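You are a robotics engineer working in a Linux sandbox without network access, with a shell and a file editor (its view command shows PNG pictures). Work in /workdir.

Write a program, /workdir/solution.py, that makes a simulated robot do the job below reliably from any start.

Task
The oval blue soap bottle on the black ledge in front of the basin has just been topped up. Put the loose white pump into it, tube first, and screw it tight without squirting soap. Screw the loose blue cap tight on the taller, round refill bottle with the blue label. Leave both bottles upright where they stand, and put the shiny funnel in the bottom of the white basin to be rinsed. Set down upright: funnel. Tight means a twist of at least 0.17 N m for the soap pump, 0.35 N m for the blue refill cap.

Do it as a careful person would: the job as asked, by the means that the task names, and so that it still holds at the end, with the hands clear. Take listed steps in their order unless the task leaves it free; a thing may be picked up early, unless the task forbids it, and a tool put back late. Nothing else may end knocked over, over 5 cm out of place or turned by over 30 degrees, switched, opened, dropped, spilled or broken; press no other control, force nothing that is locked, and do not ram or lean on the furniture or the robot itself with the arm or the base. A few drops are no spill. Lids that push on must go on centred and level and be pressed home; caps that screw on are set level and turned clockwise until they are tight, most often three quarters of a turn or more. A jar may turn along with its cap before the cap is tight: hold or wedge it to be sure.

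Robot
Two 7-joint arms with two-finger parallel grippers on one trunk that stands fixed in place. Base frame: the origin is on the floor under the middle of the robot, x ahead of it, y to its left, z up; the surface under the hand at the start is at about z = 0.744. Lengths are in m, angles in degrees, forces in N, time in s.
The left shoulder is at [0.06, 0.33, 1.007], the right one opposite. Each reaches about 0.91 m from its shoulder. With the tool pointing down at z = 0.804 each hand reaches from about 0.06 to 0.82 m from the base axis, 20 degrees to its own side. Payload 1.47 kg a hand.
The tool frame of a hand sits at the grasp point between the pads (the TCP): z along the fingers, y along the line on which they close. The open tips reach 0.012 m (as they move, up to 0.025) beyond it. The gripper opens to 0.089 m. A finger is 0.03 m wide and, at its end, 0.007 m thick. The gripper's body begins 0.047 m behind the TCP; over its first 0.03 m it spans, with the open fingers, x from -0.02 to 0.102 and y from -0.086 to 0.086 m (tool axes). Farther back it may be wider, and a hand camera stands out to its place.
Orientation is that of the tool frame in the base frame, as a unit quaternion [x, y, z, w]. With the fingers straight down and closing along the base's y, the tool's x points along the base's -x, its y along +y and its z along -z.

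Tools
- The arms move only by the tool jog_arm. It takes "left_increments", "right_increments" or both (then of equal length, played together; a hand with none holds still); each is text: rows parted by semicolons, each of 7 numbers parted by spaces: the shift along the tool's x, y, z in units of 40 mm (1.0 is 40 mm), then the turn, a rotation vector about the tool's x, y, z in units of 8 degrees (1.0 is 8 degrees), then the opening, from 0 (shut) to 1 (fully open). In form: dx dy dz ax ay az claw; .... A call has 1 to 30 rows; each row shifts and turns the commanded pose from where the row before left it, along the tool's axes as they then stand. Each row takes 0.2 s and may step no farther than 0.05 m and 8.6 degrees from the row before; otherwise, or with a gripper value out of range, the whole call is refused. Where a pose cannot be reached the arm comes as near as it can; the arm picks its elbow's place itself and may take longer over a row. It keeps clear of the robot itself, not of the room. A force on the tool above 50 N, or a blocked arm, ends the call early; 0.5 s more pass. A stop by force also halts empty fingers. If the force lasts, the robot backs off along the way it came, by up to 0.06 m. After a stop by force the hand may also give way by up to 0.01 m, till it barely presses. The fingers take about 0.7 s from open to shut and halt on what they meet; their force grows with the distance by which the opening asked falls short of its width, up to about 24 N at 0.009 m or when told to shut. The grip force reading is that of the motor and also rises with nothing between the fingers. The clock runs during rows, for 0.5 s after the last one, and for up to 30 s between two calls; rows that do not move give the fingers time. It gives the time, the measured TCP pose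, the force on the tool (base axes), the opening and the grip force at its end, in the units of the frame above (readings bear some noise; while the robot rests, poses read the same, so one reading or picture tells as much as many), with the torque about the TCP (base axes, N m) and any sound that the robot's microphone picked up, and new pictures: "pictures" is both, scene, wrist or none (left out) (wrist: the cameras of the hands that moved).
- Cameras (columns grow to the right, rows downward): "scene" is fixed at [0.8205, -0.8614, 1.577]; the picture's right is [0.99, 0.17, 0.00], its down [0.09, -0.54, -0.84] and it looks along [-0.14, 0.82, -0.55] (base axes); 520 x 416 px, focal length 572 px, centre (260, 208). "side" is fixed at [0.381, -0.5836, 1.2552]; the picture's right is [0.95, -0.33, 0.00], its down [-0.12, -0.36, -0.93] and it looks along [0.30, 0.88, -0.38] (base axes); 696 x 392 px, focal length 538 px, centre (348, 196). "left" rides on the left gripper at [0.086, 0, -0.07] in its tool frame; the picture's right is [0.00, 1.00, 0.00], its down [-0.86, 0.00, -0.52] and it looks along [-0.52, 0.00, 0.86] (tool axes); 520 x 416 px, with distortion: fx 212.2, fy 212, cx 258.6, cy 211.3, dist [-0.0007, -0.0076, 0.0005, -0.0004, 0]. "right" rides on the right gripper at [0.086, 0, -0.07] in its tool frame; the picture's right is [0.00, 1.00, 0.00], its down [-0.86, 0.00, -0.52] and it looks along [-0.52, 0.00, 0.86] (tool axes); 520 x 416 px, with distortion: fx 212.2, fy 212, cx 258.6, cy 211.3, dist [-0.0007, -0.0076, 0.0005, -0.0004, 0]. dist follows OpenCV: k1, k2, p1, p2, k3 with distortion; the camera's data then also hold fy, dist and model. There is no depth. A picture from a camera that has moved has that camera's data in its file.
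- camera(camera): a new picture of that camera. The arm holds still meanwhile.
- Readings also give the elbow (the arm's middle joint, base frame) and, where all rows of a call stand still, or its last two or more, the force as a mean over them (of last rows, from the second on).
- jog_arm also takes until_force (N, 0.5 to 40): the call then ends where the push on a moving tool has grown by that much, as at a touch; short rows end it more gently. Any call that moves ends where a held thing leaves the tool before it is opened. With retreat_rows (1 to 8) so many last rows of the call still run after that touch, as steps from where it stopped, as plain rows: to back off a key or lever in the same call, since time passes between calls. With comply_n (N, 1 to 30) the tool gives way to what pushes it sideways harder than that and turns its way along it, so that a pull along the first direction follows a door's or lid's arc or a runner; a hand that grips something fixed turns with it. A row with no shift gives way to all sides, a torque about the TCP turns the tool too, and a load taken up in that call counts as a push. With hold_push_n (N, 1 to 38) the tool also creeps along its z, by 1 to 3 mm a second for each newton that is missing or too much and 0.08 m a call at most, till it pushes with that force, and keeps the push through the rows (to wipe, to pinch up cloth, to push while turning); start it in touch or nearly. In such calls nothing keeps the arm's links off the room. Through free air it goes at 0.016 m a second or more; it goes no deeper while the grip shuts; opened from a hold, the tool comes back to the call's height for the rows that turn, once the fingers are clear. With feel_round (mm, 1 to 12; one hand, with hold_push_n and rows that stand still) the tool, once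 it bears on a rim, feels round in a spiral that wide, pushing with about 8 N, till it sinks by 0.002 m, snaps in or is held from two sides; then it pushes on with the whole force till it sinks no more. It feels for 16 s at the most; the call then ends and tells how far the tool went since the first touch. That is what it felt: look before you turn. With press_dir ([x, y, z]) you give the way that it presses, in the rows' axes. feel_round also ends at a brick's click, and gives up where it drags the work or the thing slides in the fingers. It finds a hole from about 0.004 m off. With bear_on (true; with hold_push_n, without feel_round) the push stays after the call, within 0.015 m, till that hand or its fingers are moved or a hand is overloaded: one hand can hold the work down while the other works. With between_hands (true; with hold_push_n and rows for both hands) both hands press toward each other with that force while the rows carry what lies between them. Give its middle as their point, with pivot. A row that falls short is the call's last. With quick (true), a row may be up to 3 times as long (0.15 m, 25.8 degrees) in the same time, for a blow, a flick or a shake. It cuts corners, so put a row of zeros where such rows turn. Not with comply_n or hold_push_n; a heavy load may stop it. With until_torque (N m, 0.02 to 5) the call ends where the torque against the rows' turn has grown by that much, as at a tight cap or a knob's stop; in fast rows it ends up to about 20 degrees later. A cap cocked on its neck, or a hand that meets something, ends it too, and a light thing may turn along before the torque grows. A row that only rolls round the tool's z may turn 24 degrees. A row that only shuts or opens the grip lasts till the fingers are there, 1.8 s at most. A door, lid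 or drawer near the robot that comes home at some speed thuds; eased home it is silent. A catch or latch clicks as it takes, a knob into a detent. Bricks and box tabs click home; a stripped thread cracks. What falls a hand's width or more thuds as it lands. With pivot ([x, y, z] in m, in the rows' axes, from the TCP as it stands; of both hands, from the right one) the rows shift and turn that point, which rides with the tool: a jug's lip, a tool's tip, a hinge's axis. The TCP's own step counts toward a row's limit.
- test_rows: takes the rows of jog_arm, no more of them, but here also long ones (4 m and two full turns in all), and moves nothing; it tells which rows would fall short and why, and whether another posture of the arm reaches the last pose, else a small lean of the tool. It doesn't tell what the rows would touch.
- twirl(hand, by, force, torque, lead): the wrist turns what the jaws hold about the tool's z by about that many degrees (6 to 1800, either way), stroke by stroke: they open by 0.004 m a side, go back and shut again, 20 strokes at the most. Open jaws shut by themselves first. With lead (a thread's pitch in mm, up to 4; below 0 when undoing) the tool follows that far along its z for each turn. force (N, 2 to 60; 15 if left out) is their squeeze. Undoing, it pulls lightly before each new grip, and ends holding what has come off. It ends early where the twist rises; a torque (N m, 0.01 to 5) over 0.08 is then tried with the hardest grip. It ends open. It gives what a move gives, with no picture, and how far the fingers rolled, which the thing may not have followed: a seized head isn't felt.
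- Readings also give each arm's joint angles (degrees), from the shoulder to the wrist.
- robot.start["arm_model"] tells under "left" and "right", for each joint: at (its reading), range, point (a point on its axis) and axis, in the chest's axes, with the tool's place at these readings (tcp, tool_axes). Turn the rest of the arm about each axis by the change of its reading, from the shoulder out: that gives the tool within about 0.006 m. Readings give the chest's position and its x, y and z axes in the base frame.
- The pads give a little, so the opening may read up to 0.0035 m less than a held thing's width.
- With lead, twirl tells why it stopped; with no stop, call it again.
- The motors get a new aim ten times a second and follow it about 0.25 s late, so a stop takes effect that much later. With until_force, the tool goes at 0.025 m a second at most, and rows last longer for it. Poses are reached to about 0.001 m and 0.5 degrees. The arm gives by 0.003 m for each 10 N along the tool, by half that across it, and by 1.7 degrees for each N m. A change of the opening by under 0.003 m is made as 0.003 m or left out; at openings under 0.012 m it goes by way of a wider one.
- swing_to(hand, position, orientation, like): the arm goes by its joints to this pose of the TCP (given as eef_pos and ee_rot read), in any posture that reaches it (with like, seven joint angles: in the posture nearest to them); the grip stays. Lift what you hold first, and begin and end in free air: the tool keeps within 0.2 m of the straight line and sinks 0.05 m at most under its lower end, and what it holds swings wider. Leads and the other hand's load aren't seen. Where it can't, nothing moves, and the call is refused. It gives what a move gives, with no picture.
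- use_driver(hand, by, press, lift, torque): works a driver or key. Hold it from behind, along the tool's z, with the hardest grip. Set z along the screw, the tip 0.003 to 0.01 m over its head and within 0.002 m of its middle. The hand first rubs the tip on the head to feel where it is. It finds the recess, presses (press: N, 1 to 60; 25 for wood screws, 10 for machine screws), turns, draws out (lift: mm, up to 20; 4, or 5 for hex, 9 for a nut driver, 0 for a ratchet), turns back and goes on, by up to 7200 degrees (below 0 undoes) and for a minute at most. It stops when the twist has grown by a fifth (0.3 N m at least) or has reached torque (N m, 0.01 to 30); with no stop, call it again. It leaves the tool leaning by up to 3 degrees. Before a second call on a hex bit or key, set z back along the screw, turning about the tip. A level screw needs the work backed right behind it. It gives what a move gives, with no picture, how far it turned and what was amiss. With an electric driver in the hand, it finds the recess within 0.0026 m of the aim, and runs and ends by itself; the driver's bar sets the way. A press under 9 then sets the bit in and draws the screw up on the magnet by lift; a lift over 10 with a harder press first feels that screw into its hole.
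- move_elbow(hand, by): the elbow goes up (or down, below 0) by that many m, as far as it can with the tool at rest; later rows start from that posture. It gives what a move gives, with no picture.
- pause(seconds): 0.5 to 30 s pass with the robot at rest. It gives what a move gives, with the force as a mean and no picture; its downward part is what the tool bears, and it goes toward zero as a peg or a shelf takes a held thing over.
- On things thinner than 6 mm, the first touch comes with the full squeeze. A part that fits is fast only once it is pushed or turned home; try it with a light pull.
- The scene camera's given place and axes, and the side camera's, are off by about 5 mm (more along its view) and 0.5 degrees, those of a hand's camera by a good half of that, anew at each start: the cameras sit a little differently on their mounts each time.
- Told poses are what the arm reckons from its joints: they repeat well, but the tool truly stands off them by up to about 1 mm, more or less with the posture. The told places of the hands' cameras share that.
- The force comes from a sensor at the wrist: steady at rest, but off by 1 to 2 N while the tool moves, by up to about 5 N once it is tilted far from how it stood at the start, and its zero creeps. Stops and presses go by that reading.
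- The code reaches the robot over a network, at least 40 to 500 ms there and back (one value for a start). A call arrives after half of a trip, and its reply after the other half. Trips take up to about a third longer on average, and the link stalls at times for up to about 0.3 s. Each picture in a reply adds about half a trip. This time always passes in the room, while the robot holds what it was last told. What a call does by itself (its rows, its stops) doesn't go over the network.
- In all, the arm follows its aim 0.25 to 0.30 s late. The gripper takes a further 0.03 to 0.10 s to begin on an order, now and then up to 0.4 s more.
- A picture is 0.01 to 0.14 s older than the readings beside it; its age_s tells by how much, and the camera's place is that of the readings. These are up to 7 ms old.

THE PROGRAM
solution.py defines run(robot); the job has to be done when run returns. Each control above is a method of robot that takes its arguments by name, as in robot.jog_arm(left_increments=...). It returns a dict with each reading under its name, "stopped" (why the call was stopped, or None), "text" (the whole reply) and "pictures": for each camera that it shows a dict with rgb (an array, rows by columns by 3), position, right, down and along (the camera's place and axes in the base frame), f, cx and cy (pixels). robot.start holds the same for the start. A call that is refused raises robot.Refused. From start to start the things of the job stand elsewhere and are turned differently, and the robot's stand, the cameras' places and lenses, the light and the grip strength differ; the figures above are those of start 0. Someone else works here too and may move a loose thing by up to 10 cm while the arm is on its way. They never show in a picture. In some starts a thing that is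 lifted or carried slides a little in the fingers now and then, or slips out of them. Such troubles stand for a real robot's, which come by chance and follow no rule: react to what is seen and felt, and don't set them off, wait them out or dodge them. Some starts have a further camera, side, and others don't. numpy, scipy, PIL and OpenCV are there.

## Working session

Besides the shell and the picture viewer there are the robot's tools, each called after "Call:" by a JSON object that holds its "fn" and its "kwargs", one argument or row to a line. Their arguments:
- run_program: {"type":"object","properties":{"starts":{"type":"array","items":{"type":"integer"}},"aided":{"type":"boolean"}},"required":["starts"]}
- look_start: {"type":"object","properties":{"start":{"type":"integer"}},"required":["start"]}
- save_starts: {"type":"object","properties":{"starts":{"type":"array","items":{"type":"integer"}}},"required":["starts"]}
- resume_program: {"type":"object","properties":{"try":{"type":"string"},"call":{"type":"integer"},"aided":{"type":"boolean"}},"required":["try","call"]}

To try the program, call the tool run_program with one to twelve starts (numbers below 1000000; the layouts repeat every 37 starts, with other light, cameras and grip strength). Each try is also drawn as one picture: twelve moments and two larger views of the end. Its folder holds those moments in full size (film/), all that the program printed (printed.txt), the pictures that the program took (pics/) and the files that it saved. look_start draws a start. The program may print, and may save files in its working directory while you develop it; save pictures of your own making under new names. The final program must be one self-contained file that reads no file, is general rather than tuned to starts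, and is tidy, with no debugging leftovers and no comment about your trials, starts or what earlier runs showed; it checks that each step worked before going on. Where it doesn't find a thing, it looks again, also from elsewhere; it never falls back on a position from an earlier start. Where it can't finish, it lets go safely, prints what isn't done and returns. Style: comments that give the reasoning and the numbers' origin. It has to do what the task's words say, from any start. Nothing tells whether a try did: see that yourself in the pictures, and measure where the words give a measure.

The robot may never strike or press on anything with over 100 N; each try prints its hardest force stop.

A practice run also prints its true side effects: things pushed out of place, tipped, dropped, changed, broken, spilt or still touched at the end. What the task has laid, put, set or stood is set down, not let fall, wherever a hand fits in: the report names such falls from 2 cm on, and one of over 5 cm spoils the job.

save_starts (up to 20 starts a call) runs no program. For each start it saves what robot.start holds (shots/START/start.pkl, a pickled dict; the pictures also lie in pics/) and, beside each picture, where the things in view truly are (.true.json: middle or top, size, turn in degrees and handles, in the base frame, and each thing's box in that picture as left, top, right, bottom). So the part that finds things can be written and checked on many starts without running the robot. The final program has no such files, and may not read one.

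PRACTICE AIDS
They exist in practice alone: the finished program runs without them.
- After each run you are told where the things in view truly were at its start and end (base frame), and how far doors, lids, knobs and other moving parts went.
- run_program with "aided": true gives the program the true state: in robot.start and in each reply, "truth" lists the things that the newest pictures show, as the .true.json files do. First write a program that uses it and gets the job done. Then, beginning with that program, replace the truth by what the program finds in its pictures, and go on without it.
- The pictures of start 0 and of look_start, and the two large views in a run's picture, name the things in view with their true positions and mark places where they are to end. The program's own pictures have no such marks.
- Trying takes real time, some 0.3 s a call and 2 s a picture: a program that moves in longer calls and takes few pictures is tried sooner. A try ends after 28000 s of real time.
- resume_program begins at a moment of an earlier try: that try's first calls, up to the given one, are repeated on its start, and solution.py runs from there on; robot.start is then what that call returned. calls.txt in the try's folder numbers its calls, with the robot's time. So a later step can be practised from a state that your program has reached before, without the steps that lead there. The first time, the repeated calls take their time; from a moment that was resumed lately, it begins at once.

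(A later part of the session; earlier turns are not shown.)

```bash
cd /workdir && sed -n 420,900p solution.py
```

```text
        arm, Q, margin = self.arms[hand], Q.copy(), np.full(len(Q), AMPLE_GAP)
        for T in [poses[0]] + [T for A, B in zip(poses, poses[1:]) for T in between(A, B, 0.025, 15)]:
            live = margin > -0.01
            if not live.any():
                break
            Q[live], ease = arm.solve(Q[live], T, 4)
            # The arm's own limits are scaled to count as gaps: a joint 13 degrees from its stop, an elbow 47 degrees
            # from straight and an ease of 0.07 are each as good as an ample gap.
            spare = np.degrees(np.minimum(Q[live] - arm.low, arm.high - Q[live]).min(1))
            limits = [(spare - 3) / 500, (np.degrees(Q[live, 3]) - 27) / 1000, (ease - 0.03) / 2]
            margin[live] = np.min([margin[live], self.clearance(hand, Q[live], carried, ignore), *limits], 0)
        return Q, margin

    def postures(self, hand, T):
        """Postures that reach T, sought from the present one and from 60 at random."""
        seeds = np.r_[self.joints(hand)[None], self.random.uniform(*POSTURE_RANGE, (60, 7))]
        Q, ease = self.arms[hand].solve(seeds, T, 30)
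        return Q[(ease > 0) & np.all((POSTURE_RANGE[0] <= Q) & (Q <= POSTURE_RANGE[1]), 1)]

    def choose(self, hand, options, carried, ignore=()):
        """The best option and the posture to begin it in: (margin, index, posture); margin -1 if none will do."""
        # The hand's gaps need no posture and bound the margin, so most options can be passed over cheaply.
        sweeps = [np.array([place(T, carried[:, :3]) for T in poses]) for _, poses in options]
        bounds = [min(AMPLE_GAP, self.gaps(hand, centres, carried[:, 3], ignore).min()) for centres in sweeps]
        best_score, best = -np.inf, (-1, None, None)
        for index in sorted(range(len(options)), key=lambda i: options[i][0] - bounds[i]):
            penalty, poses = options[index]
            if bounds[index] < LEAST_GAP or bounds[index] - penalty < best_score + 0.004:
                continue
            Q = self.postures(hand, poses[0])
            if len(Q):
                margin = self.rate(hand, Q, poses, carried, ignore)[1]
                travel = np.linalg.norm((Q - self.joints(hand)) * TRAVEL_COST, axis=1)
                score = margin - penalty - 0.002 * travel - (margin < LEAST_GAP)
                i = np.argmax(score)
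                if score[i] > best_score:
                    best_score, best = score[i], (margin[i], index, Q[i])
        return best

    def route(self, hand, goal, margin, attempts):
        """Postures that lead to the goal by straight joint moves, from two random trees; none if they don't meet."""
        arm, carried, start = self.arms[hand], self.carried(hand), self.joints(hand)
        ends = np.array([start, goal])
        given = np.minimum(self.arm_gaps(hand, ends, carried), AMPLE_GAP) - LEAST_GAP
        lowest = arm.forward(ends)[0][:, 2].min() - 0.02  # swing_to refuses to sink much under its lower end

        def free(a, b):
            # Near the ends the gaps can't be better than there; they have to grow by 0.05 for each radian away.
            Q = np.linspace(a, b, 2 + int(np.abs(b - a).sum() / 0.05))
            need = (given.min(1) + 0.05 * np.linalg.norm(Q[:, None] - ends, axis=2)).min(1, keepdims=True)
            need = np.clip(need, np.minimum(given.min(0), 0), margin)
            return arm.forward(Q)[0][:, 2].min() > lowest and all(
                (self.arm_gaps(hand, Q[k::4], carried) > need[k::4]).all() for k in range(min(4, len(Q))))

        def straightened(way):
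            if len(way) == 1:
                return []
            reach = next(j for j in range(len(way) - 1, 0, -1) if j == 1 or free(way[0], way[j]))
            return [way[reach]] + straightened(way[reach:])

        if free(start, goal):
            return [goal]
        trees = [[[start]], [[goal]]]
        for attempt in range(attempts):
            mine, theirs = trees[attempt % 2], trees[1 - attempt % 2]
            # The aims stray ever farther from the direct way. If that doesn't do, the way is narrow, like a doorway:
            # then the arm aims to stand upright, where it needs least room, and takes the freest of 12 short steps.
            narrow, stray = attempt > 300, 0.15 + min(1, attempt / 300)
            aim = start + self.random.uniform() * (goal - start) + self.random.normal(0, stray, 7)
            if narrow and self.random.uniform() < 0.7:
                aim[[1, 3]] = self.random.normal((0, 0.2), 0.3)
            branch = min(mine, key=lambda way: np.linalg.norm(way[-1] - aim))
            step = (aim - branch[-1]) * min(1, 0.7 / np.linalg.norm(aim - branch[-1]))
            steps = step / 2 + self.random.normal(0, 0.15, (12, 7)) if narrow else step[None]
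            Q = np.clip(branch[-1] + steps, arm.low + 0.1, arm.high - 0.1)
            new = Q[np.argmax(self.clearance(hand, Q, carried))]
            if free(branch[-1], new):
                mine.append(branch + [new])
                link = min(theirs, key=lambda way: np.linalg.norm(way[-1] - new))
                if free(new, link[-1]):
                    return straightened((mine[-1] + link[::-1])[::-1 if attempt % 2 else 1])
        return []

    def swing(self, hand, goal):
        """Takes the arm to a posture by the widest route, in hops short enough (0.8 rad) for swing_to to keep to it."""
        margins = (AMPLE_GAP, 0.015, 0.01)
        for margin, attempts in [(m, 300) for m in margins] + [(m, 1000) for m in margins + (0.007,)]:  # detours last
            way = self.route(hand, goal, margin, attempts)
            hops = [q for a, b in zip([self.joints(hand)] + way, way)
                    for q in np.linspace(a, b, 2 + int(np.abs(b - a)[:6].max() / 0.8))[1:]]
            if hops and all(self.hop(hand, q) for q in hops):
                return True
        return False

    def hop(self, hand, q):
        """One swing_to; if that is refused, a jog or two half hops. Tells whether the arm is near the posture then."""
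        tcp, R = self.arms[hand].forward(q[None])[:2]
        try:
            stopped = self.call("swing_to", hand=hand, position=list(tcp[0]), like=list(np.degrees(q)),
                                orientation=list(Rotation.from_matrix(R[0]).as_quat()))
        except self.robot.Refused:
            poses, now = [self.tool(hand), pose(tcp[0], R[0])], self.joints(hand)
            if self.rate(hand, now[None], poses, self.carried(hand))[1][0] < 0.005:
                return np.abs(q - now).max() > 0.6 and self.hop(hand, (now + q) / 2) and self.hop(hand, q)
            stopped = self.jog(hand, poses[1:])
        if stopped:
            raise Unfinished("the %s arm was halted (%s)" % (hand, stopped))
        return self.near(hand, q)

    def near(self, hand, q):
        """Whether the arm is in this posture, but for the leeway that it takes in placing its elbow."""
        return np.abs(self.joints(hand) - q).max() < 0.25

    def jog(self, hand, poses, opening=None, step=0.03, rest=0, **options):
        """Leads the tool straight through the poses, `step` a row, and rests some rows; tells why it stopped, if so."""
        if opening is not None:
            self.claw[hand] = opening / OPEN
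        path = [self.tool(hand)]
        for T in poses:
            path += between(path[-1], T, step, 8)
        path = path[1:] + [path[-1]] * rest
        while path:
            # jog_arm takes 30 rows of up to 0.05 and 8.6 degrees, in units of 0.04 and 8 degrees.
            A, rows = self.tool(hand), []
            while path and len(rows) < 29:
                for B in between(A, path.pop(0), 0.045, 8.5):
                    D = np.linalg.inv(A) @ B
                    spin = Rotation.from_matrix(D[:3, :3]).as_rotvec(degrees=True)
                    rows.append(" ".join("%.5f" % v for v in [*D[:3, 3] / 0.04, *spin / 8, self.claw[hand]]))
                    A = B
            stopped = self.call("jog_arm", **{hand + "_increments": "; ".join(rows)}, **options)
            if stopped:
                return stopped
        return None

    def move(self, hand, poses, opening=None, **options):
        """A jog that is not meant to meet anything."""
        stopped = self.jog(hand, poses, opening, **options)
        if stopped:
            raise Unfinished("the %s arm was halted (%s)" % (hand, stopped))

    def feel_way(self, hand, T):
        """Moves slowly and stops at 3 N, just over the error of a moving hand's reading; tells whether it touched."""
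        return bool(self.jog(hand, [T], step=0.004, until_force=3))

    def grip(self, hand, opening):
        """Opens or shuts the fingers; gives the opening that they reach."""
        self.move(hand, [], opening, rest=1)
        return self.opening(hand)

    def go(self, hand, options, opening=None, ignore=()):
        """Brings the hand to the first pose of the best option, in a posture fit for the rest; gives its poses."""
        carried = self.carried(hand, opening)
        if opening is not None and opening < self.opening(hand) - 0.002:  # narrow fingers travel more easily
            self.grip(hand, opening)
        for attempt in range(5):
            margin, index, q = self.choose(hand, options, carried, ignore)
            if margin < LEAST_GAP:
                continue
            (penalty, poses), now = options[index], self.carried(hand)
            options[index] = (penalty + 0.005, poses)  # should it fail, the others get their turn
            start, goal = self.tool(hand), poses[0]
            need = min(0.015, self.clearance(hand, np.array([self.joints(hand), q]), now).min() - LEAST_GAP)
            top = max(start[2, 3], goal[2, 3], 0.98)  # over the bottles
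            # A jog keeps the posture, so it has to do nearly as well as the best one: direct, backed off, or over.
            for vias in ([], [backed(start, 0.04), backed(goal, 0.04)],
                         [shifted(T, (top - T[2, 3]) * UP) for T in (start, goal)]):
                Q, on_the_way = self.rate(hand, self.joints(hand)[None], [start] + vias + [goal], now)
                if on_the_way[0] > need and self.rate(hand, Q, poses, carried, ignore)[1][0] > 0.7 * margin:
                    self.move(hand, vias + [goal])
                    break
            else:
                if not self.swing(hand, q):
                    continue
            self.move(hand, [goal], opening)
            # The arm picks its elbow's place itself, so the posture that it has really taken is rated once more.
            reached = self.rate(hand, self.joints(hand)[None], poses, carried, ignore)[1][0]
            if reached > min(0.5 * margin, 0.01 - 0.002 * attempt):
                return poses
        raise Unfinished("the %s arm finds no free way" % hand)

    def way_up(self, hand, height):
        """Poses that lift the hand, edging away from whatever comes within 0.012 of it or of its load."""
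        balls, poses = self.carried(hand), [self.tool(hand)]
        nudges = np.array([(x, y, a) for x in (0, -1, 1) for y in (0, -1, 1) for a in (0, -1, 1)])
        while poses[-1][2, 3] < poses[0][2, 3] + height:
            rise = 0.003 if len(poses) < 4 else 0.01  # slowly at first, to get out from under an overhang
            steps = [shifted(about(poses[-1][:3, 3], 1.5 * a) @ poses[-1], [0.003 * x, 0.003 * y, rise])
                     for x, y, a in nudges]
            gaps = self.gaps(hand, np.array([place(T, balls[:, :3]) for T in steps]), balls[:, 3], ())
            cost = np.sum(np.maximum(0, 0.012 - gaps) ** 3, 1) + 3e-8 * np.abs(nudges).sum(1)  # straight up, if free
            poses.append(steps[np.argmin(cost)])
        return poses


# ---------------------------------------------------------------------------------------------------------------------
# Fitting shapes to pictures. A shape's outline is sampled, and at each sample the picture is compared `reach` pixels
# inside and outside it. A wide reach draws the fit in from afar; a narrow one makes it exact.

FAR, OUT_OF_SIGHT = 9, 99  # depths: of the background, and of what a camera cannot see
FAINT = 0.2  # the support that grain and texture give by chance; only what lies above it speaks for a pose


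class View:
    """A picture, the camera that took it, and what hides the things from that camera."""

    def __init__(self, picture, camera=None):
        axes = Rotation.from_matrix(np.column_stack([picture[k] for k in ("right", "down", "along")])).as_matrix()
        self.camera = pose(picture["position"], axes) if camera is None else camera
        self.focal = np.array([picture["f"], picture.get("fy", picture["f"])])
        self.centre = np.array([picture["cx"], picture["cy"]]) - 0.5  # OpenCV counts from the first pixel's middle
        self.lens = picture.get("dist", np.zeros(5))
        # Dividing by the whitest twentieth takes out brightness and colour cast; the root evens out the grain.
        rgb = np.asarray(picture["rgb"], np.float32)
        root = np.sqrt((rgb + 3) / (np.percentile(rgb, 95, axis=(0, 1)).astype(np.float32) + 3))
        looks = np.dstack([root.mean(2), root[..., 2] - root[..., 0]])  # lightness and blueness
        self.looks = {reach: cv2.GaussianBlur(looks, (0, 0), 0.6 * reach) for reach in (1, 2, 3, 4, 8)}
        self.cover = np.full(rgb.shape[:2], FAR, np.float32)  # the depth of the nearest known thing at each pixel
        self.cover[:3] = self.cover[-3:] = self.cover[:, :3] = self.cover[:, -3:] = 0

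    def project(self, P):
        """Pixels and depths of points, by OpenCV's lens model; that is kept from folding back outside the picture."""
        C = (P - self.camera[:3, 3]) @ self.camera[:3, :3]
        depth = np.maximum(C[..., 2], 0.01)
        x, y = np.clip(C[..., 0] / depth, -2.5, 2.5), np.clip(C[..., 1] / depth, -2.5, 2.5)
        k1, k2, p1, p2, k3 = self.lens
        r = np.minimum(x * x + y * y, 3)
        bulge = 1 + r * (k1 + r * (k2 + r * k3))
        u = x * bulge + 2 * p1 * x * y + p2 * (r + 2 * x * x)
        v = y * bulge + 2 * p2 * x * y + p1 * (r + 2 * y * y)
        pixels = np.stack([u, v], -1) * self.focal + self.centre
        return pixels.astype(np.float32), np.where(C[..., 2] > 0.01, depth, OUT_OF_SIGHT)

    def without(self, parts):
        """This view with convex parts, and a border of two pixels round them, hiding what lies behind them."""
        view = copy.copy(self)
        for part in parts:
            pixels, depths = self.project(part)
            depth = float(np.median(depths))
            if depth < FAR:
                layer, hull = np.full_like(view.cover, FAR), cv2.convexHull(np.rint(pixels).astype(np.int32))
                cv2.fillConvexPoly(layer, hull, depth)
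                cv2.polylines(layer, [hull], True, depth, 4)
                view.cover = np.minimum(view.cover, layer)
        return view

    def outline(self, shape, T, spacing):
        """Samples of the outline of a shape at T: points in its own frame, outward normals in the picture, looks."""
        hulls, samples = [], []
        for points, look in shape:
            pixels = self.project(place(T, points))[0]
            order = cv2.convexHull(pixels, returnPoints=False)[:, 0]
            order = np.r_[order, order[0]]
            sides = np.diff(pixels[order], axis=0)
            way = np.r_[0, np.cumsum(np.linalg.norm(sides, axis=1))]
            marks = np.arange(spacing / 2, way[-1], spacing)
            along = sides[np.searchsorted(way, marks) - 1]
            normals = along[:, ::-1] * (1, -1) / np.linalg.norm(along, axis=1, keepdims=True)
            places = [np.interp(marks, way, column) for column in np.c_[points, pixels][order].T]
            hulls.append(pixels[order])
            samples.append(np.column_stack([*places, normals, np.tile(look, (len(marks), 1))]))

        def on_outside(i, row):  # where one part lies in front of another there is no edge, but for flat rims
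            return np.ptp(shape[i][0][:, 2]) == 0 or all(
                cv2.pointPolygonTest(hull, tuple(row[3:5] + row[5:7]), False) < 0
                for j, hull in enumerate(hulls) if j != i)

        kept = np.reshape([row for i, rows in enumerate(samples) for row in rows if on_outside(i, row)], (-1, 11))
        return kept[:, :3], kept[:, 5:7].astype(np.float32), kept[:, 7:].astype(np.float32)

    def support(self, outline, poses, reach):
        """For each pose and sample, how well the edge shows there (-1 to 1); not a number where it is out of sight."""
        points, normals, look = outline
        if not len(points):
            return np.zeros((len(poses), 0))
        pixels, depth = self.project(points @ poses[:, :3, :3].transpose(0, 2, 1) + poses[:, None, :3, 3])
        inner, outer = (cv2.remap(self.looks[reach], pixels + side * reach * normals, None, cv2.INTER_LINEAR)
                        for side in (-1, 1))
        light, blue = np.moveaxis(inner - outer, 2, 0)
        tint = blue * np.minimum(inner, outer)[..., 0] ** 3  # counts only where both sides are white
        edge = look[:, 0] * light + look[:, 1] * blue + look[:, 2] * np.abs(light) + np.maximum(0, look[:, 3] * tint)
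        edge /= np.abs(edge) + 0.1  # a step of a tenth counts half, so that a glint can't outweigh a whole outline
        return np.where(cv2.remap(self.cover, pixels, None, cv2.INTER_NEAREST) > depth, edge, np.nan)


def supports(views, outlines, poses, reach):
    return np.hstack([view.support(outline, poses, reach) for view, outline in zip(views, outlines)])


def edges_at(shape, T, views, reach):
    """The support of those samples of the shape's outline that are in sight."""
    edges = supports(views, [view.outline(shape, T, 1 + reach) for view in views], T[None], reach)
    return edges[np.isfinite(edges)]


def shows(edges, least):
    """Whether enough of an outline is in sight to judge by (25 samples), with at least this mean support."""
    return len(edges) >= 25 and edges.mean() > least


def moved(T, steps, frame):
    """T shifted and turned (in radians) by each row of steps, along and about the axes of `frame`."""
    D = np.tile(np.eye(4), (len(steps), 1, 1))
    D[:, :3, :3], D[:, :3, 3] = Rotation.from_rotvec(steps[:, 3:]).as_matrix(), steps[:, :3]
    return frame @ D @ np.linalg.inv(frame) @ T


def fit(shape, guess, spread, views, frame=None, reaches=(4, 2, 1)):
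    """The pose near `guess` whose outline the views show best, and that outline's support.

    `spread` is how far off the guess may be, in mm along and degrees about the axes of `frame`. Each round draws 160
    poses, and centres and narrows the next draw on the best 20 (the cross-entropy method).
    """
    frame = pose(guess[:3, 3]) if frame is None else frame
    spread = np.array(spread, float) * np.repeat([0.001, math.pi / 180], 3)
    random = np.random.default_rng(0)
    T, best, scatter = guess, np.zeros(6), np.eye(6)
    for reach in reaches:
        outlines = [view.outline(shape, T, 1 + reach) for view in views]
        for _ in range(7 if reach == 1 else 3):
            draws = best + random.normal(size=(160, 6)) @ np.linalg.cholesky(scatter).T * (spread > 0)
            edges = supports(views, outlines, moved(guess, draws * spread, frame), reach)
            cost = 0.25 * np.sum(draws ** 2, 1) - np.nansum(edges - FAINT, 1)  # what isn't seen stays as guessed
            elite = draws[np.argsort(cost)[:20]]
            scatter = 0.25 * scatter + 0.75 * (elite - best).T @ (elite - best) / len(elite) + 1e-6 * np.eye(6)
            best = elite.mean(0)
        T = moved(guess, best[None] * spread, frame)[0]
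    return T, edges_at(shape, T, views, reaches[-1])


def scan(shape, anchors, half, step, views, reach):
    """Tries the shape on a level grid round each anchor; gives each anchor's best pose, the best ones first."""
    line = np.arange(-half, half + step / 2, step)
    shifts = np.array([pose([x, y, 0]) - np.eye(4) for x in line for y in line])
    found = []
    for T in anchors:
        edges = supports(views, [view.outline(shape, T, 1 + reach) for view in views], T + shifts, reach)
        score = np.nansum(edges - FAINT, 1)
        found.append((score.max(), T + shifts[score.argmax()]))
    return [T for _, T in sorted(found, key=lambda entry: -entry[0])]


# ---------------------------------------------------------------------------------------------------------------------
# Seeing the things

# Squares of 0.06 that cover wherever a loose thing can be: the ledge, the near part of the counter and the basin.
CELLS = ([(x, y, LEDGE_Z) for x in (-0.275, -0.215, -0.155) for y in np.arange(-0.47, 0.26, 0.06)]
         + [(x, y, LEDGE_Z) for x in (-0.455, -0.395, -0.335, -0.095, -0.035) for y in (-0.41, -0.35, -0.29)]
         + [(x, y, BASIN_Z) for x in (-0.09, -0.03, 0.03, 0.09) for y in np.arange(-0.15, 0.16, 0.06)])
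# How the things that aren't round may rest. The pump lies on its collar, rolled until its nozzle touches down.
STANCES = {"soap": [pose([0, 0, 0], turn(UP, yaw)) for yaw in range(0, 180, 15)],
           "pump": [pose([0, 0, 0.0145], turn(UP, yaw) @ turn([0, 1, 0], 90) @ turn(UP, spin))
                    for yaw in range(0, 360, 10) for spin in (76, -76)]}
CORES = {"pump": [(0.0145 * (SPHERE + UP), BRIGHT)]}  # however it lies, its collar is a white blob
# The mean support to ask for lies between what a true outline and what the bare room gives; it is lower for the
# bottles, which are partly clear. A search tries many more places than a second look, and so asks for more.
CLEARLY = {"soap": 0.32, "refill": 0.44, "pump": 0.5, "cap": 0.5, "funnel": 0.47}
STILL_THERE = {"soap": 0.22, "refill": 0.22, "pump": 0.45, "cap": 0.42, "funnel": 0.3}
# A held thing can slide and swivel along the pads, but not toward them: mm and degrees on the tool's axes.
SLIDES = {"pump": (3, 0.5, 4, 4, 3, 0.5), "cap": (3.5, 0.5, 4, 0.5, 3, 0.5), "funnel": (3.5, 0.5, 4, 0.5, 1, 0.5)}


def look(rig, hand):
    """The view of a hand's camera, less the grippers and the other arm."""
    other = OTHER[hand]
    grippers = [place(rig.tool(side), part) for side in OTHER
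                for parts in finger_shape(rig.opening(side)) for part in parts]
    balls = hand_balls(rig.opening(other))
    centres, radii = rig.arms[other].balls(rig.joints(other)[None], balls[balls[:, 2] < -0.06])  # behind the fingers
    arm = [centre + radius * SPHERE for centre, radius in zip(centres[0], radii)]
    return View(rig.picture(hand), rig.tool(hand) @ rig.mount[hand]).without(grippers + arm)


def apart(rig, name, views):
    """The views less all known things but this one."""
    parts = [place(T, points) for other, T in rig.where().items() if other != name for points, _ in SHAPES[other]]
    return [view.without(parts) for view in views]


def calibrate(rig, hand):
    """Finds the camera's true place on the hand from the dark fingers before the white basin; tells if they showed.

    As told, it is off by some 3 mm and 0.3 degrees, which is more than the play of a top on its neck.
    """
    T, (fingers, joints) = rig.tool(hand), finger_shape(rig.opening(hand))
    view = View(rig.picture(hand)).without([place(T, part) for part in joints])
    view.cover = np.where(view.cover < FAR, 0, view.cover)  # dark against dark has no edge, whichever is in front
    shape = [(part, DARK) for part in fingers]
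    seen, edges = fit(shape, T, (2.5, 2.5, 4, 0.3, 0.3, 0.3), [view], view.camera, (8, 4, 2, 1, 1))
    found = shows(edges, 0.5)
    rig.mount[hand] = np.linalg.inv(seen if found else T) @ view.camera
    return found


def find_basin(rig, views):
    """Places the room by the basin's outline, roughly at first and finely the next time; tells whether it showed."""
    if rig.room is None:
        grid = [pose([x, y, 0]) for x in np.arange(0.55, 1.2, 0.1) for y in np.arange(-0.2, 0.6, 0.1)]  # within reach
        guess = scan(BASIN, grid, 0.05, 0.01, views, 4)[0]
        room, edges = fit(BASIN, guess, (8, 8, 0, 0, 0, 1), views, reaches=(8, 4))
    else:
        room, edges = fit(BASIN, rig.room, (10, 10, 0, 0, 0, 1), views, reaches=(8, 4, 2, 1))
    found = shows(edges, 0.3)
    if found:
        rig.room = room
    return found


def free_spot(rig, name, T):
    """Whether a thing could be there at all: not deep in the room's fixtures or in another thing."""
    balls = balls_of(name, T)
    centres, radii = balls[:, :3], balls[:, 3]
    others = [balls_of(other, P) for other, P in rig.where().items() if other != name]
    return (room_clearance(rig.room, centres, np.minimum(radii, centres[:, 2] - LEDGE_Z)).min() > -0.015
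            and all((cdist(centres, near[:, :3]) - radii[:, None] - near[:, 3]).min() > -0.01 for near in others))


def find(rig, name, views):
    """Searches the ledge, the counter and the basin for a thing; the eight likeliest squares get a full fit."""
    views, shape, found = apart(rig, name, views), SHAPES[name], []
    for spot in scan(CORES.get(name, shape), [rig.room @ pose(cell) for cell in CELLS], 0.03, 0.004, views, 3)[:8]:
        T = scan(shape, [spot @ stance for stance in STANCES.get(name, [np.eye(4)])], 0.008, 0.002, views, 2)[0]
        T, edges = fit(shape, T, (4, 4, 0, 0, 0, 12 * (name in STANCES)), views)
        # White things show less in the basin. At the drain no allowance is made, since its ring looks like a funnel's.
        from_drain = np.linalg.norm((T - rig.room)[:2, 3])
        pale = name in ("pump", "funnel") and spot[2, 3] > LEDGE_Z and from_drain > 0.04
        if shows(edges, CLEARLY[name] * (0.75 if pale else 1)) and free_spot(rig, name, T):
            found.append((np.sum(edges - FAINT), T))
    if found:
        rig.things[name] = max(found, key=lambda entry: entry[0])[1]


def refine(rig, name, views):
    """Measures anew a thing that is within 0.01 of where it was. False if that place is in sight and it is gone."""
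    views, shape = apart(rig, name, views), SHAPES[name]
    T = scan(shape, [rig.things[name]], 0.01, 0.002, views, 3)[0]
    T, edges = fit(shape, T, (3, 3, 0, 0, 0, 3 * (name == "pump")), views)
    if shows(edges, STILL_THERE[name]):
        rig.things[name] = T
        return True
    return not shows(edges, -1)


def confirm(rig, name, views):
    """Checks that a thing is still as it was, since someone may have moved it; if not, it has to be searched for."""
    if not refine(rig, name, views):
        for gone in [name] + [top for top in BOTTLE if BOTTLE[top] == name and rig.on_bottle(top)]:
            del rig.things[gone]
        raise Unfinished("the %s is not where it was" % name)
    if name == "cap" and shows(edges_at(CAP_MOUTH, rig.things[name], views, 2), FAINT):
        raise Unfinished("the cap lies upside down")


def check_held(rig, hand, views):
    """Measures how the held thing sits in the fingers now. A long slide is followed in up to three fits."""
    name, T = rig.held[hand][0], rig.tool(hand)
    views = apart(rig, name, views)
    reaches = (4, 2, 1) if name == "funnel" else (8, 4, 2, 1)  # the widest would span the spout
    for _ in range(3):
        guess = rig.holding(hand)
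        pads = pose(place(guess, GRIP_Z[name] * UP), T[:3, :3])
        seen, edges = fit(SHAPES[name], guess, SLIDES[name], views, pads, reaches)
        if shows(edges, 0.25):
            rig.held[hand] = (name, np.linalg.inv(T) @ seen)
        if distance(guess, rig.holding(hand)) < 0.005:
            return


def check_top(rig, top, views):
    """Whether the top is seen on its bottle. Measures it there, and in the first view the way that a nozzle points."""
    known = rig.things.pop(top, pose(SEAT_Z[top] * UP))
    level = pose(rig.axis(BOTTLE[top], min(known[2, 3], SEAT_Z[top] + 0.004)), turn(UP, azimuth(known[:3, 0])))
    T, edges = fit(COLLAR if top == "pump" else SHAPES[top], level, (2, 2, 4, 4, 4, 0), views, reaches=(8, 4, 2, 1))
    if not shows(edges, 0.3):
        return False
    if T[2, 3] < SEAT_Z[top] + 0.003:  # down on the thread it can only be level
        T = pose(T[:3, 3], level[:3, :3])

    def score(degrees):  # only strong edges count, and in doubt the nozzle points as it was left
        edges = edges_at(COLLAR + HEAD, T @ about(np.zeros(3), degrees), views[:1], 1)
        return np.sum(edges - 0.5) + 3 * (abs(degrees) <= 10)
```

```bash
cd /workdir && sed -n 900,1130p solution.py
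```

```text
        return np.sum(edges - 0.5) + 3 * (abs(degrees) <= 10)

    rig.things[top] = T @ about(np.zeros(3), max(range(-180, 180, 5), key=score)) if top == "pump" else T
    return True


# ---------------------------------------------------------------------------------------------------------------------
# Looking round


def retire(rig, hand):
    """Takes an empty hand up over the tallest bottle (0.92) and back to its own side."""
    height = rig.tool(hand)[2, 3]
    if height < 0.95:
        rig.move(hand, rig.way_up(hand, 0.96 - height))
    if not rig.near(hand, REST[hand]):
        rig.swing(hand, REST[hand])


def park(rig):
    """Retires both hands, first the one whose place of rest is freer."""
    for hand in sorted(OTHER, key=lambda hand: -rig.clearance(hand, REST[hand][None], rig.carried(hand))[0]):
        retire(rig, hand)


def face_basin(rig, hand):
    """Calibrates a hand's camera, with the basin's bottom behind the fingers; gives its view of the basin."""
    sight = unit([-0.086, 0, 0.07])  # from the camera to the TCP; 0.23 along it keeps the hand well over the rim
    for y in (0, -0.05, 0.05):
        options = [(abs(facing) * 1e-4, [rig.room @ pose([0, y, BASIN_Z] - 0.23 * R @ sight, R)])
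                   for facing in range(-45, 46, 15) for lean in (80, 65, 50) for R in [tool_axes(facing, lean)]]
        rig.go(hand, options, 0.05)
        if calibrate(rig, hand):
            break
    return look(rig, hand)


def survey(rig):
    """Finds the basin, which places the whole room, and calibrates the hands' cameras."""
    pictures = rig.robot.start["pictures"]
    if rig.room is None and not find_basin(rig, [View(picture) for picture in pictures.values()]):
        for hand in OTHER:  # tipping the hands on the spot makes their cameras look farther ahead
            T = rig.tool(hand)
            rig.move(hand, [pose(T[:3, 3], turn([0, 1, 0], -20) @ T[:3, :3])])
        if not find_basin(rig, [View(rig.picture(camera)) for camera in pictures]):
            raise Unfinished("the basin is nowhere to be seen")
    views = []
    for hand in OTHER:
        park(rig)
        views.append(face_basin(rig, hand))
    if not find_basin(rig, views):
        raise Unfinished("the basin is not where it seemed to be")


def overview(rig, hand, y):
    """The view from above the ledge's front edge, high enough to take in the ledge's whole length."""
    retire(rig, OTHER[hand])
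    rig.go(hand, [(abs(facing) * 1e-4 + 0.1 * up, [rig.room @ pose([-0.36, y, 1.02 + up], tool_axes(facing, 40))])
                  for facing in (0, -20, 20, -40, 40) for up in (0, 0.05)])
    return look(rig, hand)


def locate(rig, names):
    """Searches until these things are known, each time from another pair of places along the ledge."""
    for left, right in ((0.06, -0.13), (0.14, -0.03), (-0.05, -0.28)):
        if all(name in rig.things for name in names):
            return
        park(rig)
        views = [overview(rig, "left", left), overview(rig, "right", right)]
        for name in ("soap", "refill", "funnel", "pump", "cap"):  # the big ones first, since they hide the small ones
            if name not in rig.things and name in rig.turned and BOTTLE[name] in rig.things:
                check_top(rig, name, views)  # a top that was set on its thread is most likely still there
            if name not in rig.things:
                find(rig, name, views)
    for name in names:
        if name not in rig.things:
            raise Unfinished("the %s is nowhere to be seen" % name)


# ---------------------------------------------------------------------------------------------------------------------
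# Gripping. A finger is 0.03 wide, so its corners lie 0.015 from its middle. A grip is (penalty, tool pose).

FACINGS = range(-180, 180, 15)


def collar_grips(P):
    """Pinches on the lying pump's collar, with the camera on the head's side, so that it is on top later."""
    to_head = unit(P[:3, 2] * [1, 1, 0])
    centre = P[:3, 3] + 0.005 * to_head  # the fingers then hardly stick out under the collar, where the neck will be
    corners = np.array([(x, y, 0) for x in (-0.015, 0.015) for y in (-0.025, 0.025)])  # of the open fingertips
    grips = []
    for roll in (0, 10, -10, 15, -15, 20, -20, 25, -25):  # away from the basin or a bottle
        for lean in (0, -5, 5, -10, 10):
            R = turn(to_head, roll) @ tool_axes(azimuth(to_head), lean)
            # The deeper past the collar's axis the safer the hold, but the ledge lies 0.0145 under that axis.
            depth = min(0.011, (0.0138 + (corners @ R[2]).min()) / -R[2, 2])
            if depth > 0.003:
                grips.append((1.2 * (0.011 - depth), pose(centre + (depth - tip_reach(0.032)) * R[:, 2], R)))
    return grips


def side_grip(foot, facing, lean, width):
    """The tool pose for a pinch on something round and upright, with the fingers' lowest corner level with `foot`."""
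    R = tool_axes(facing, lean)
    corner = foot + 0.015 * (lean - 45) / 45 * heading(facing)  # at any lean the pads then straddle the axis
    return pose(corner + R @ [0.015, 0, -tip_reach(width)], R)


def round_grips(rig, hand, name, goals, use, ignore=()):
    """Pinches on a round thing, as a function of its pose.

    It stays upright, so the hand keeps its lean; each lean is rated by the margin that it leaves for the poses
    use(grip) at the best of the goals.
    """
    def grips(foot, lean):
        return [side_grip(foot + GRIP_Z[name] * UP, facing, lean, WIDTH[name]) for facing in FACINGS]

    balls = hand_balls(WIDTH[name] + 0.012)
    margins = {lean: rig.choose(hand, [(0, use(G)) for goal in goals for G in grips(goal, lean)], balls, ignore)[0]
               for lean in (0, 20, 35, 50, 60, 70)}
    return lambda T: [(AMPLE_GAP - margin + lean * 1e-4, G) for lean, margin in margins.items()
                      if margin > 2 * LEAST_GAP for G in grips(T[:3, 3], lean)]


def tip_grips(T):
    """Shallow pinches high on the funnel's spout, with no more than the fingertips' upper corners past it."""
    spout = T[:3, 3] + 0.062 * UP
    return [(abs(facing) * 2e-5 + (0.008 - depth) * 1.5 + aside,
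             pose(spout + depth * heading(facing) + R @ [-0.014, aside, -tip_reach(0.018)], R))
            for facing in range(-20, 26, 5) for lean in (35, 50, 65, 80)
            for depth, aside in ((0.008, 0), (0.005, 0.002)) for R in [tool_axes(facing, lean)]]


def pinch(rig, hand, name):
    """Shuts the fingers; if they meet the thing's width, notes it as held, centred and squared by the flat pads."""
    if abs(rig.grip(hand, 0) - WIDTH[name]) > 0.003:  # as much as the pads give
        return False
    D = np.linalg.inv(rig.tool(hand)) @ rig.things[name]
    square = Rotation.align_vectors([D[:3, 2] * (1, 0, 1)], [D[:3, 2]])[0].as_matrix()
    rig.held[hand] = (name, pose(D[:3, 3] * (1, 0, 1), square @ D[:3, :3]))
    return True


def release(rig, hand, opening, back):
    """Opens the fingers and draws them back by this much."""
    if rig.held[hand]:
        rig.things[rig.held[hand][0]] = rig.holding(hand)
    rig.held[hand] = None
    rig.grip(hand, opening)
    if back:
        rig.move(hand, [backed(rig.tool(hand), back)])


def take(rig, hand, name, grips, opening, lift):
    """Picks a thing up by the best of grips(its pose), looking at it twice more on the way in case it is moved."""
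    for _ in range(4):
        planned = rig.things[name]
        options = [(penalty, [before, G, before, shifted(before, max(0, lift - 0.03) * UP)])
                   for penalty, G in grips(planned)
                   for before in (backed(G, 0.06), shifted(backed(G, 0.03), 0.05 * UP))]
        before, G = rig.go(hand, options, opening, [name])[:2]
        for approach in (pose(0.3 * before[:3, 3] + 0.7 * G[:3, 3], G[:3, :3]), G):
            confirm(rig, name, [look(rig, hand)])
            change = rig.things[name] @ np.linalg.inv(planned)
            if distance(change @ G, G) > 0.012:  # too far for the planned gaps to hold
                break
            touched = rig.jog(hand, [change @ approach], step=0.005, until_force=5)
            if touched and distance(rig.tool(hand), change @ G) > 0.003:
                break
        else:
            if pinch(rig, hand, name):
                way = rig.way_up(hand, lift)
                rig.way_back = [T @ rig.held[hand][1] for T in way[::-1]]
                rig.move(hand, way)
                return
        rig.grip(hand, opening)
        rig.move(hand, [before])
    raise Unfinished("the %s could not be gripped" % name)


def upright(rig, hand, centre, facing=None):
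    """The tool pose at which the held thing stands upright with its origin at `centre`."""
    grip, axes = rig.held[hand][1], rig.tool(hand)[:3, :3]
    level = Rotation.align_vectors([UP], [axes @ grip[:3, 2]])[0].as_matrix() @ axes
    if facing is not None:
        level = turn(UP, facing - 90 - azimuth(level[:, 1])) @ level
    return pose(centre - level @ grip[:3, 3], level)


def hold(rig, hand, top):
    """Grips this top's bottle from the side where it stands, so that it can't turn along."""
    bottle = BOTTLE[top]
    for _ in range(4):
        planned = rig.things[bottle]
        if bottle == "soap":
            # At its widest and squarely on its two ends: gripped aslant, an oval turns or pops out of the fingers.
            square = (azimuth(planned[:3, 1]) + 90) % 180 - 90
            ways = [(abs(skew) * 8e-4 + up * 0.3, square + skew, LEDGE_Z + 0.039 + up)
                    for skew in (0, 5, -5) for up in (0, 0.009)]
        else:
            # Halfway up, and from the right, which leaves most room to the left hand.
            ways = [(abs(facing - 60) * 1e-4, facing, LEDGE_Z + 0.086) for facing in range(0, 100, 15)]
        options = [(penalty + (90 - lean) * 5e-4, [backed(G, 0.065), backed(G, 0.005)]) for penalty, facing, z in ways
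                   for lean in (90, 83) for G in [pose(rig.axis(bottle, z), tool_axes(facing, lean))]]
        before, G = rig.go(hand, options, OPEN, [bottle, top] if rig.on_bottle(top) else [bottle])
        confirm(rig, bottle, [look(rig, hand)])
        change = rig.things[bottle] @ np.linalg.inv(planned)
        if distance(change @ G, G) > 0.012:
            continue
        touched = rig.jog(hand, [change @ before, change @ G], step=0.005, until_force=5)
        if not touched and abs(rig.grip(hand, 0) - WIDTH[bottle]) < 0.005:
            T = rig.tool(hand)  # the fingers have drawn the bottle to their middle
            aside = T[:3, 1] @ (T[:3, 3] - rig.axis(bottle, T[2, 3]))
            rig.things[bottle] = shifted(rig.things[bottle], aside * T[:3, 1] * [1, 1, 0])
            return
        release(rig, hand, OPEN, 0.06)
    raise Unfinished("the %s bottle could not be held" % bottle)


def unhold(rig, hand, top):
    """Lets go of this top's bottle, and looks that it still stands there."""
    release(rig, hand, OPEN, 0.07)
    confirm(rig, BOTTLE[top], [look(rig, hand)])


# ---------------------------------------------------------------------------------------------------------------------
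# Setting a top on its neck and screwing it tight

TIGHT = {"pump": 0.17, "cap": 0.35}  # N m, as the task asks
RISE = {"pump": 0.06, "cap": 0.03}  # takes the fingertips from their grip to above the head or the cap
```

```bash
cd /workdir && sed -n 1130,1410p solution.py; grep -n "open(\|truth\|pickle\|np.save\|imwrite" solution.py; md5sum solution.py
```

```text
def thread_tube(rig, hand):
    """Feeds the held pump's tube into the soap bottle, until the collar is just above the neck."""
    sightings = []

    def measure(check):  # the clear bottle shows poorly from above, so the median of the last five sightings is used
        views = [look(rig, hand)]
        check_held(rig, hand, views)
        check(rig, "soap", views)
        sightings.append(rig.things["soap"][:3, 3])
        rig.things["soap"] = pose(np.median(sightings[-5:], 0), rig.things["soap"][:3, :3])

    above = SEAT_Z["pump"] - TUBE_TIP[2] + 0.017  # the neck's rim is about as high as the seated collar's middle
    rig.go(hand, [(abs(facing - 10) * 1e-4,
                   [upright(rig, hand, rig.axis("soap", z), facing) for z in (above, SEAT_Z["pump"])])
                  for facing in range(-10, 70, 10)], ignore=["soap"])
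    for _ in range(8):
        # First it is the tube's tip that has to be over the opening. It goes in once a look finds it there.
        measure(confirm)
        T = upright(rig, hand, rig.axis("soap", above - 0.008))
        T = shifted(T, (rig.axis("soap", 0) - place(T @ rig.held[hand][1], TUBE_TIP)) * [1, 1, 0])
        if distance(T, rig.tool(hand)) > 0.003:
            rig.move(hand, [T], step=0.015)
        elif rig.feel_way(hand, shifted(T, -0.025 * UP)):
            rig.move(hand, [shifted(T, 0.008 * UP)], step=0.015)
        else:
            break
    else:
        raise Unfinished("the tube does not go into the bottle")
    for z in (0.056, 0.022):  # then the collar: until the chamber is at the opening, and until it is inside
        measure(refine)
        if rig.feel_way(hand, upright(rig, hand, rig.axis("soap", SEAT_Z["pump"] + z))):
            raise Unfinished("the pump catches in the neck")


def seat(rig, hand, top, cameras):
    """Sets the held top level over the neck and lowers it until the thread bears it.

    It has only half a millimetre of play, less than sight can tell, so the height at which it touches decides: on the
    thread, or 0.01 higher on the rim. From the rim it is worked round until it drops over the neck.
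    """
    def measure():
        check_held(rig, hand, [look(rig, camera) for camera in cameras])

    def height():
        return rig.holding(hand)[2, 3] - SEAT_Z[top]

    def lower(T):
        floor = rig.tool(hand)[2, 3] - height() - 0.004
        rig.jog(hand, [T, shifted(T, (floor - T[2, 3]) * UP)], step=0.0015, until_force=3)

    bottle = BOTTLE[top]
    for attempt in range(12):
        for _ in range(3):
            measure()
            T = upright(rig, hand, rig.axis(bottle, SEAT_Z[top] + 0.015))
            there = distance(T, rig.tool(hand)) < 0.003
            rig.feel_way(hand, T)
            if there:
                break
        lower(shifted(T, min(0.0015, 0.0005 * attempt) * heading(137.5 * attempt)))  # golden angles spread evenly
        T = rig.tool(hand)
        if height() > 0.006 and rig.claw[OTHER[hand]] == 0:
            rig.jog(hand, [], rest=2, hold_push_n=8, feel_round=4, press_dir=[float(v) for v in -T[2, :3]])
        elif height() > 0.006:
            # feel_round would drag a bottle that isn't held. So the top stirs instead, three and a half times round,
            # sinking from just over the rim to 0.0011 under its touch, where the arm's give makes some 4 N.
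            radii = np.linspace(*((0.0033, 0.0012) if attempt % 2 == 0 else (0.002, 0.002)), 28)
            levels = np.linspace(0.0006, -0.0011, 28)
            rig.move(hand, [shifted(T, radii[k] * heading(45 * k + 100 * attempt) + levels[k] * UP) for k in range(28)])
            lower(shifted(T, levels[-1] * UP))
        if height() < 0.006:
            measure()  # the hand also sinks when the top merely slides up in the fingers
        if height() < 0.003:
            rig.things[bottle] = pose([*rig.holding(hand)[:2, 3], LEDGE_Z], rig.things[bottle][:3, :3])
            rig.turned[top] = 0
            return
        rig.move(hand, [shifted(rig.tool(hand), (0.015 - height()) * UP)])
    raise Unfinished("the %s does not go over the neck" % top)


def stroke_poses(G, centre, degrees, rise):
    """Coming down to the grip G and turning it clockwise about the upright through `centre`."""
    turns = np.linspace(0, degrees, 1 + math.ceil(degrees / 20))[1:]
    return [shifted(G, rise * UP), G] + [about(centre, -a) @ G for a in turns]


def stroke_options(grips, centre, rise):
    """Each grip with a long, a middling and a short stroke; the long one is preferred."""
    return [(penalty + (180 - degrees) * 5e-5, stroke_poses(G, centre, degrees, rise))
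            for penalty, G in grips for degrees in (180, 100, 60)]


def regrip(rig, hand, top):
    """Takes the top that sits on its bottle from above, in a posture that leaves room to turn it."""
    bottle, opening = BOTTLE[top], WIDTH[top] + 0.01
    for _ in range(4):
        centre = rig.axis(bottle, min(rig.things[top][2, 3], SEAT_Z[top] + 0.008))
        if top == "pump":  # the fingers pass on both sides of the head, with the nozzle sticking out between them
            ways = [(azimuth(rig.things[top][:3, 0]) + a, 0) for a in (0, 180)]
        else:
            ways = [(facing, lean) for facing in range(-180, 180, 20) for lean in (0, 20, 35)]
        grips = [(lean * 1e-4, side_grip(centre + GRIP_Z[top] * UP, facing, lean, WIDTH[top])) for facing, lean in ways]
        before, G = rig.go(hand, stroke_options(grips, centre, RISE[top]), opening, [top, bottle])[:2]
        if not check_top(rig, top, [look(rig, hand), look(rig, OTHER[hand])]):
            raise Unfinished("the %s is not on its bottle" % top)
        if top == "pump" and abs(rig.things[top][:3, 0] @ G[:3, 1]) > math.sin(math.radians(10)):
            continue  # a finger might come down on the nozzle, and squirt
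        before, G = (shifted(T, rig.things[top][:3, 3] - centre) for T in (before, G))
        if not rig.jog(hand, [before, G], step=0.005, until_force=3) and pinch(rig, hand, top):
            return
        rig.grip(hand, opening)
        rig.move(hand, [before])
    raise Unfinished("the %s could not be gripped on its bottle" % top)


def free_turn(rig, hand, centre, opening, ignore):
    """How many degrees the hand can turn clockwise about the upright through `centre`, and still open there."""
    Q, T, carried = rig.joints(hand)[None], rig.tool(hand), hand_balls(opening)
    for degrees in range(0, 300, 10):
        Q, margin = rig.rate(hand, Q, [about(centre, -degrees - 10) @ T], carried, ignore)
        if margin[0] < LEAST_GAP - 0.001:  # a little under what the stroke was chosen by
            return degrees
    return 300


def stroke(rig, hand, top, centre, limit):
    """Turns the gripped top clockwise by up to `limit` degrees; gives the degrees turned and the twist that it bears.

    A loose top turns with about 0.02 N m, so it is spun until 0.12 N m. From there it goes 3 degrees at a time, with
    the twist read at rest, until twice in a row that is a good third over what is asked; much more might strip it.
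    """
    start, zero, turned, twists = rig.tool(hand), rig.twist(hand, centre), 0, []
    while turned < limit - 2:
        snug = len(twists) > 0 and (len(twists) < 3 or max(twists[-3:]) > 0.08)  # else it was only a rough spot
        if not snug:
            twists = []
        end = min(limit, turned + (3 if snug else 120))
        angles = [*np.arange(turned, end, 5)[1:], end]
        poses = [shifted(about(centre, -a) @ start, -PITCH * a / 360 * UP) for a in angles]
        before = azimuth(rig.tool(hand)[:3, 1])
        stopped = rig.jog(hand, poses, rest=2, **({} if snug else {"until_torque": 0.12}))
        turned += (before - azimuth(rig.tool(hand)[:3, 1]) + 90) % 360 - 90
        twist = rig.twist(hand, centre) - zero
        if snug or stopped or twist > 0.1:
            twists.append(twist)
        tight = len(twists) > 1 and min(twists[-2:]) > 1.35 * TIGHT[top]
        if tight or len(twists) > 18:  # the twist rises over some 35 degrees; past 54, the fingers must be slipping
            break
    return turned, np.median(twists[-3:]) if twists else 0.0


def screw(rig, hand, top):
    """Turns the top stroke by stroke until it is tight, and leaves the hand above it."""
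    opening = WIDTH[top] + 0.01
    for _ in range(14):  # a turn and a half takes nine of the shortest strokes
        if not rig.held[hand]:
            regrip(rig, hand, top)
        if rig.holding(hand)[2, 3] > SEAT_Z[top] + 0.003:
            seat(rig, hand, top, OTHER)
        centre = rig.holding(hand)[:3, 3]
        turned, twist = stroke(rig, hand, top, centre, free_turn(rig, hand, centre, opening, [top, BOTTLE[top]]))
        rig.turned[top] = rig.turned.get(top, 0) + turned
        release(rig, hand, opening, 0)
        rig.move(hand, [shifted(rig.tool(hand), RISE[top] * UP)])
        if twist > 1.15 * TIGHT[top]:  # with an allowance for the sensor's error
            if rig.turned[top] < 270:  # a sound thread takes three quarters of a turn or more
                raise Unfinished("the %s is cocked on its neck" % top)
            print("The %s is tight: %.2f N m after %.0f degrees." % (top, twist, rig.turned[top]))
            return
    raise Unfinished("the %s does not get tight" % top)


# ---------------------------------------------------------------------------------------------------------------------
# The job. Each step begins with empty hands and from whatever is known, so that it can simply be run again.
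# Openings before a grip are about 0.01 over the thing's width; lifts take it over the basin's rim or its neighbours.


def close_soap(rig):
    locate(rig, ["soap", "pump"])
    retire(rig, "left")
    if not rig.on_bottle("pump"):
        take(rig, "right", "pump", collar_grips, 0.037, 0.14)
        thread_tube(rig, "right")
        seat(rig, "right", "pump", ["right"])
        release(rig, "right", 0.045, 0.06)
    hold(rig, "right", "pump")
    screw(rig, "left", "pump")
    unhold(rig, "right", "pump")


def close_refill(rig):
    both = ["cap", "refill"]
    locate(rig, both)
    hold(rig, "right", "cap")
    if not rig.on_bottle("cap"):
        centre = rig.axis("refill", SEAT_Z["cap"])
        grips = round_grips(rig, "left", "cap", [centre], lambda G: stroke_poses(G, centre, 60, 0.04), both)
        take(rig, "left", "cap", grips, 0.045, 0.04)
        over_neck = [(0, upright(rig, "left", centre, facing)) for facing in FACINGS]
        rig.go("left", stroke_options(over_neck, centre, 0.04), ignore=both)
        rig.feel_way("left", shifted(rig.tool("left"), -0.02 * UP))  # into the holding hand's view
        seat(rig, "left", "cap", OTHER)
    screw(rig, "left", "cap")
    unhold(rig, "right", "cap")


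def draw_out(rig, hand):
    """Slides the funnel from under the basin's overhang by more than its radius, the way that the fingers came."""
    take(rig, hand, "funnel", tip_grips, 0.018, 0)
    T = rig.tool(hand)
    rig.jog(hand, [shifted(T, -0.055 * unit(T[:3, 2] * [1, 1, 0]))], step=0.005, until_force=6)
    release(rig, hand, 0.03, 0.05)


def rinse_funnel(rig):
    hand = "left"
    locate(rig, ["funnel"])
    for _ in range(3):
        # With its spout this near the rim, the funnel can neither be gripped fully nor lifted past the rim.
        if -0.02 < rim_distance(place(np.linalg.inv(rig.room), rig.things["funnel"][:3, 3])) < 0.028:
            draw_out(rig, hand)
    # The flat of the bottom measures 0.16 by 0.24. At these spots the funnel (radius 0.036) stands wholly on it and
    # beside the drain (0.028), where it can be told from the drain's ring. The nearer ones are for a long reach.
    spots = [place(rig.room, [x, y, BASIN_Z]) for x in (-0.025, -0.042) for y in (0.06, -0.06)]
    grips = round_grips(rig, hand, "funnel", spots, lambda G: [shifted(G, 0.1 * UP), G, backed(G, 0.05)], ["funnel"])
    take(rig, hand, "funnel", grips, 0.024, 0.15)
    G = rig.go(hand, [(penalty, [shifted(G, 0.1 * UP), shifted(G, 0.004 * UP)])
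                      for spot, penalty in zip(spots, (0, 0, 0.003, 0.003))
                      for facing in FACINGS for G in [upright(rig, hand, spot, facing)]])[1]
    # The last of the way is felt, and goes far enough either side of the bottom to allow for a slide in the fingers.
    rig.move(hand, [shifted(G, 0.025 * UP)], step=0.015)
    rig.jog(hand, [shifted(G, -0.018 * UP)], step=0.0015, until_force=2.5)
    check_held(rig, hand, [look(rig, hand)])
    release(rig, hand, 0.04, 0.06)
    rig.things["funnel"] = pose([*rig.things["funnel"][:2, 3], BASIN_Z])
    confirm(rig, "funnel", [look(rig, hand)])  # that it stands there upright


def let_go(rig):
    """Leaves a held top on its bottle, puts anything else back the way that it was taken, and frees a bottle last."""
    for hand in sorted(OTHER, key=lambda hand: not rig.held[hand]):
        if rig.held[hand]:
            name, grip = rig.held[hand]
            if rig.on_bottle(name):
                rig.feel_way(hand, upright(rig, hand, rig.axis(BOTTLE[name], SEAT_Z[name])))
            elif len(rig.way_back) > 1:
                way = [T @ np.linalg.inv(grip) for T in rig.way_back]
                rig.move(hand, rig.way_up(hand, 0.02))
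                rig.go(hand, [(0, way[:-3])], ignore=BOTTLE.values())  # it may have lain right against a bottle
                rig.jog(hand, way + [shifted(way[-1], -0.008 * UP)], step=0.004, until_force=3)
        if rig.claw[hand] == 0:
            release(rig, hand, min(OPEN, max(0.04, rig.opening(hand) + 0.015)), 0.06)


def persist(rig, step):
    """Tries a step up to five times, each time with empty hands; gives the last trouble, or None once it has worked."""
    for _ in range(5):
        try:
            let_go(rig)
            step(rig)
            return None
        except (Unfinished, rig.robot.Refused) as trouble:
            why = str(trouble)
    return why


def run(robot):
    rig = Rig(robot)
    why = persist(rig, survey)
    if why:
        print("Not done: the whole job, since %s." % why)
        return
    for step, aim in ((close_soap, "screwing the pump into the soap bottle"),
                      (close_refill, "screwing the cap on the refill bottle"),
                      (rinse_funnel, "putting the funnel into the basin"),
                      (park, "taking the hands away")):
        why = persist(rig, step)
        if why:
            print("Not done: %s, since %s." % (aim, why))
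ff4136a36a65890d1d021692c2c08d2a  solution.py
```

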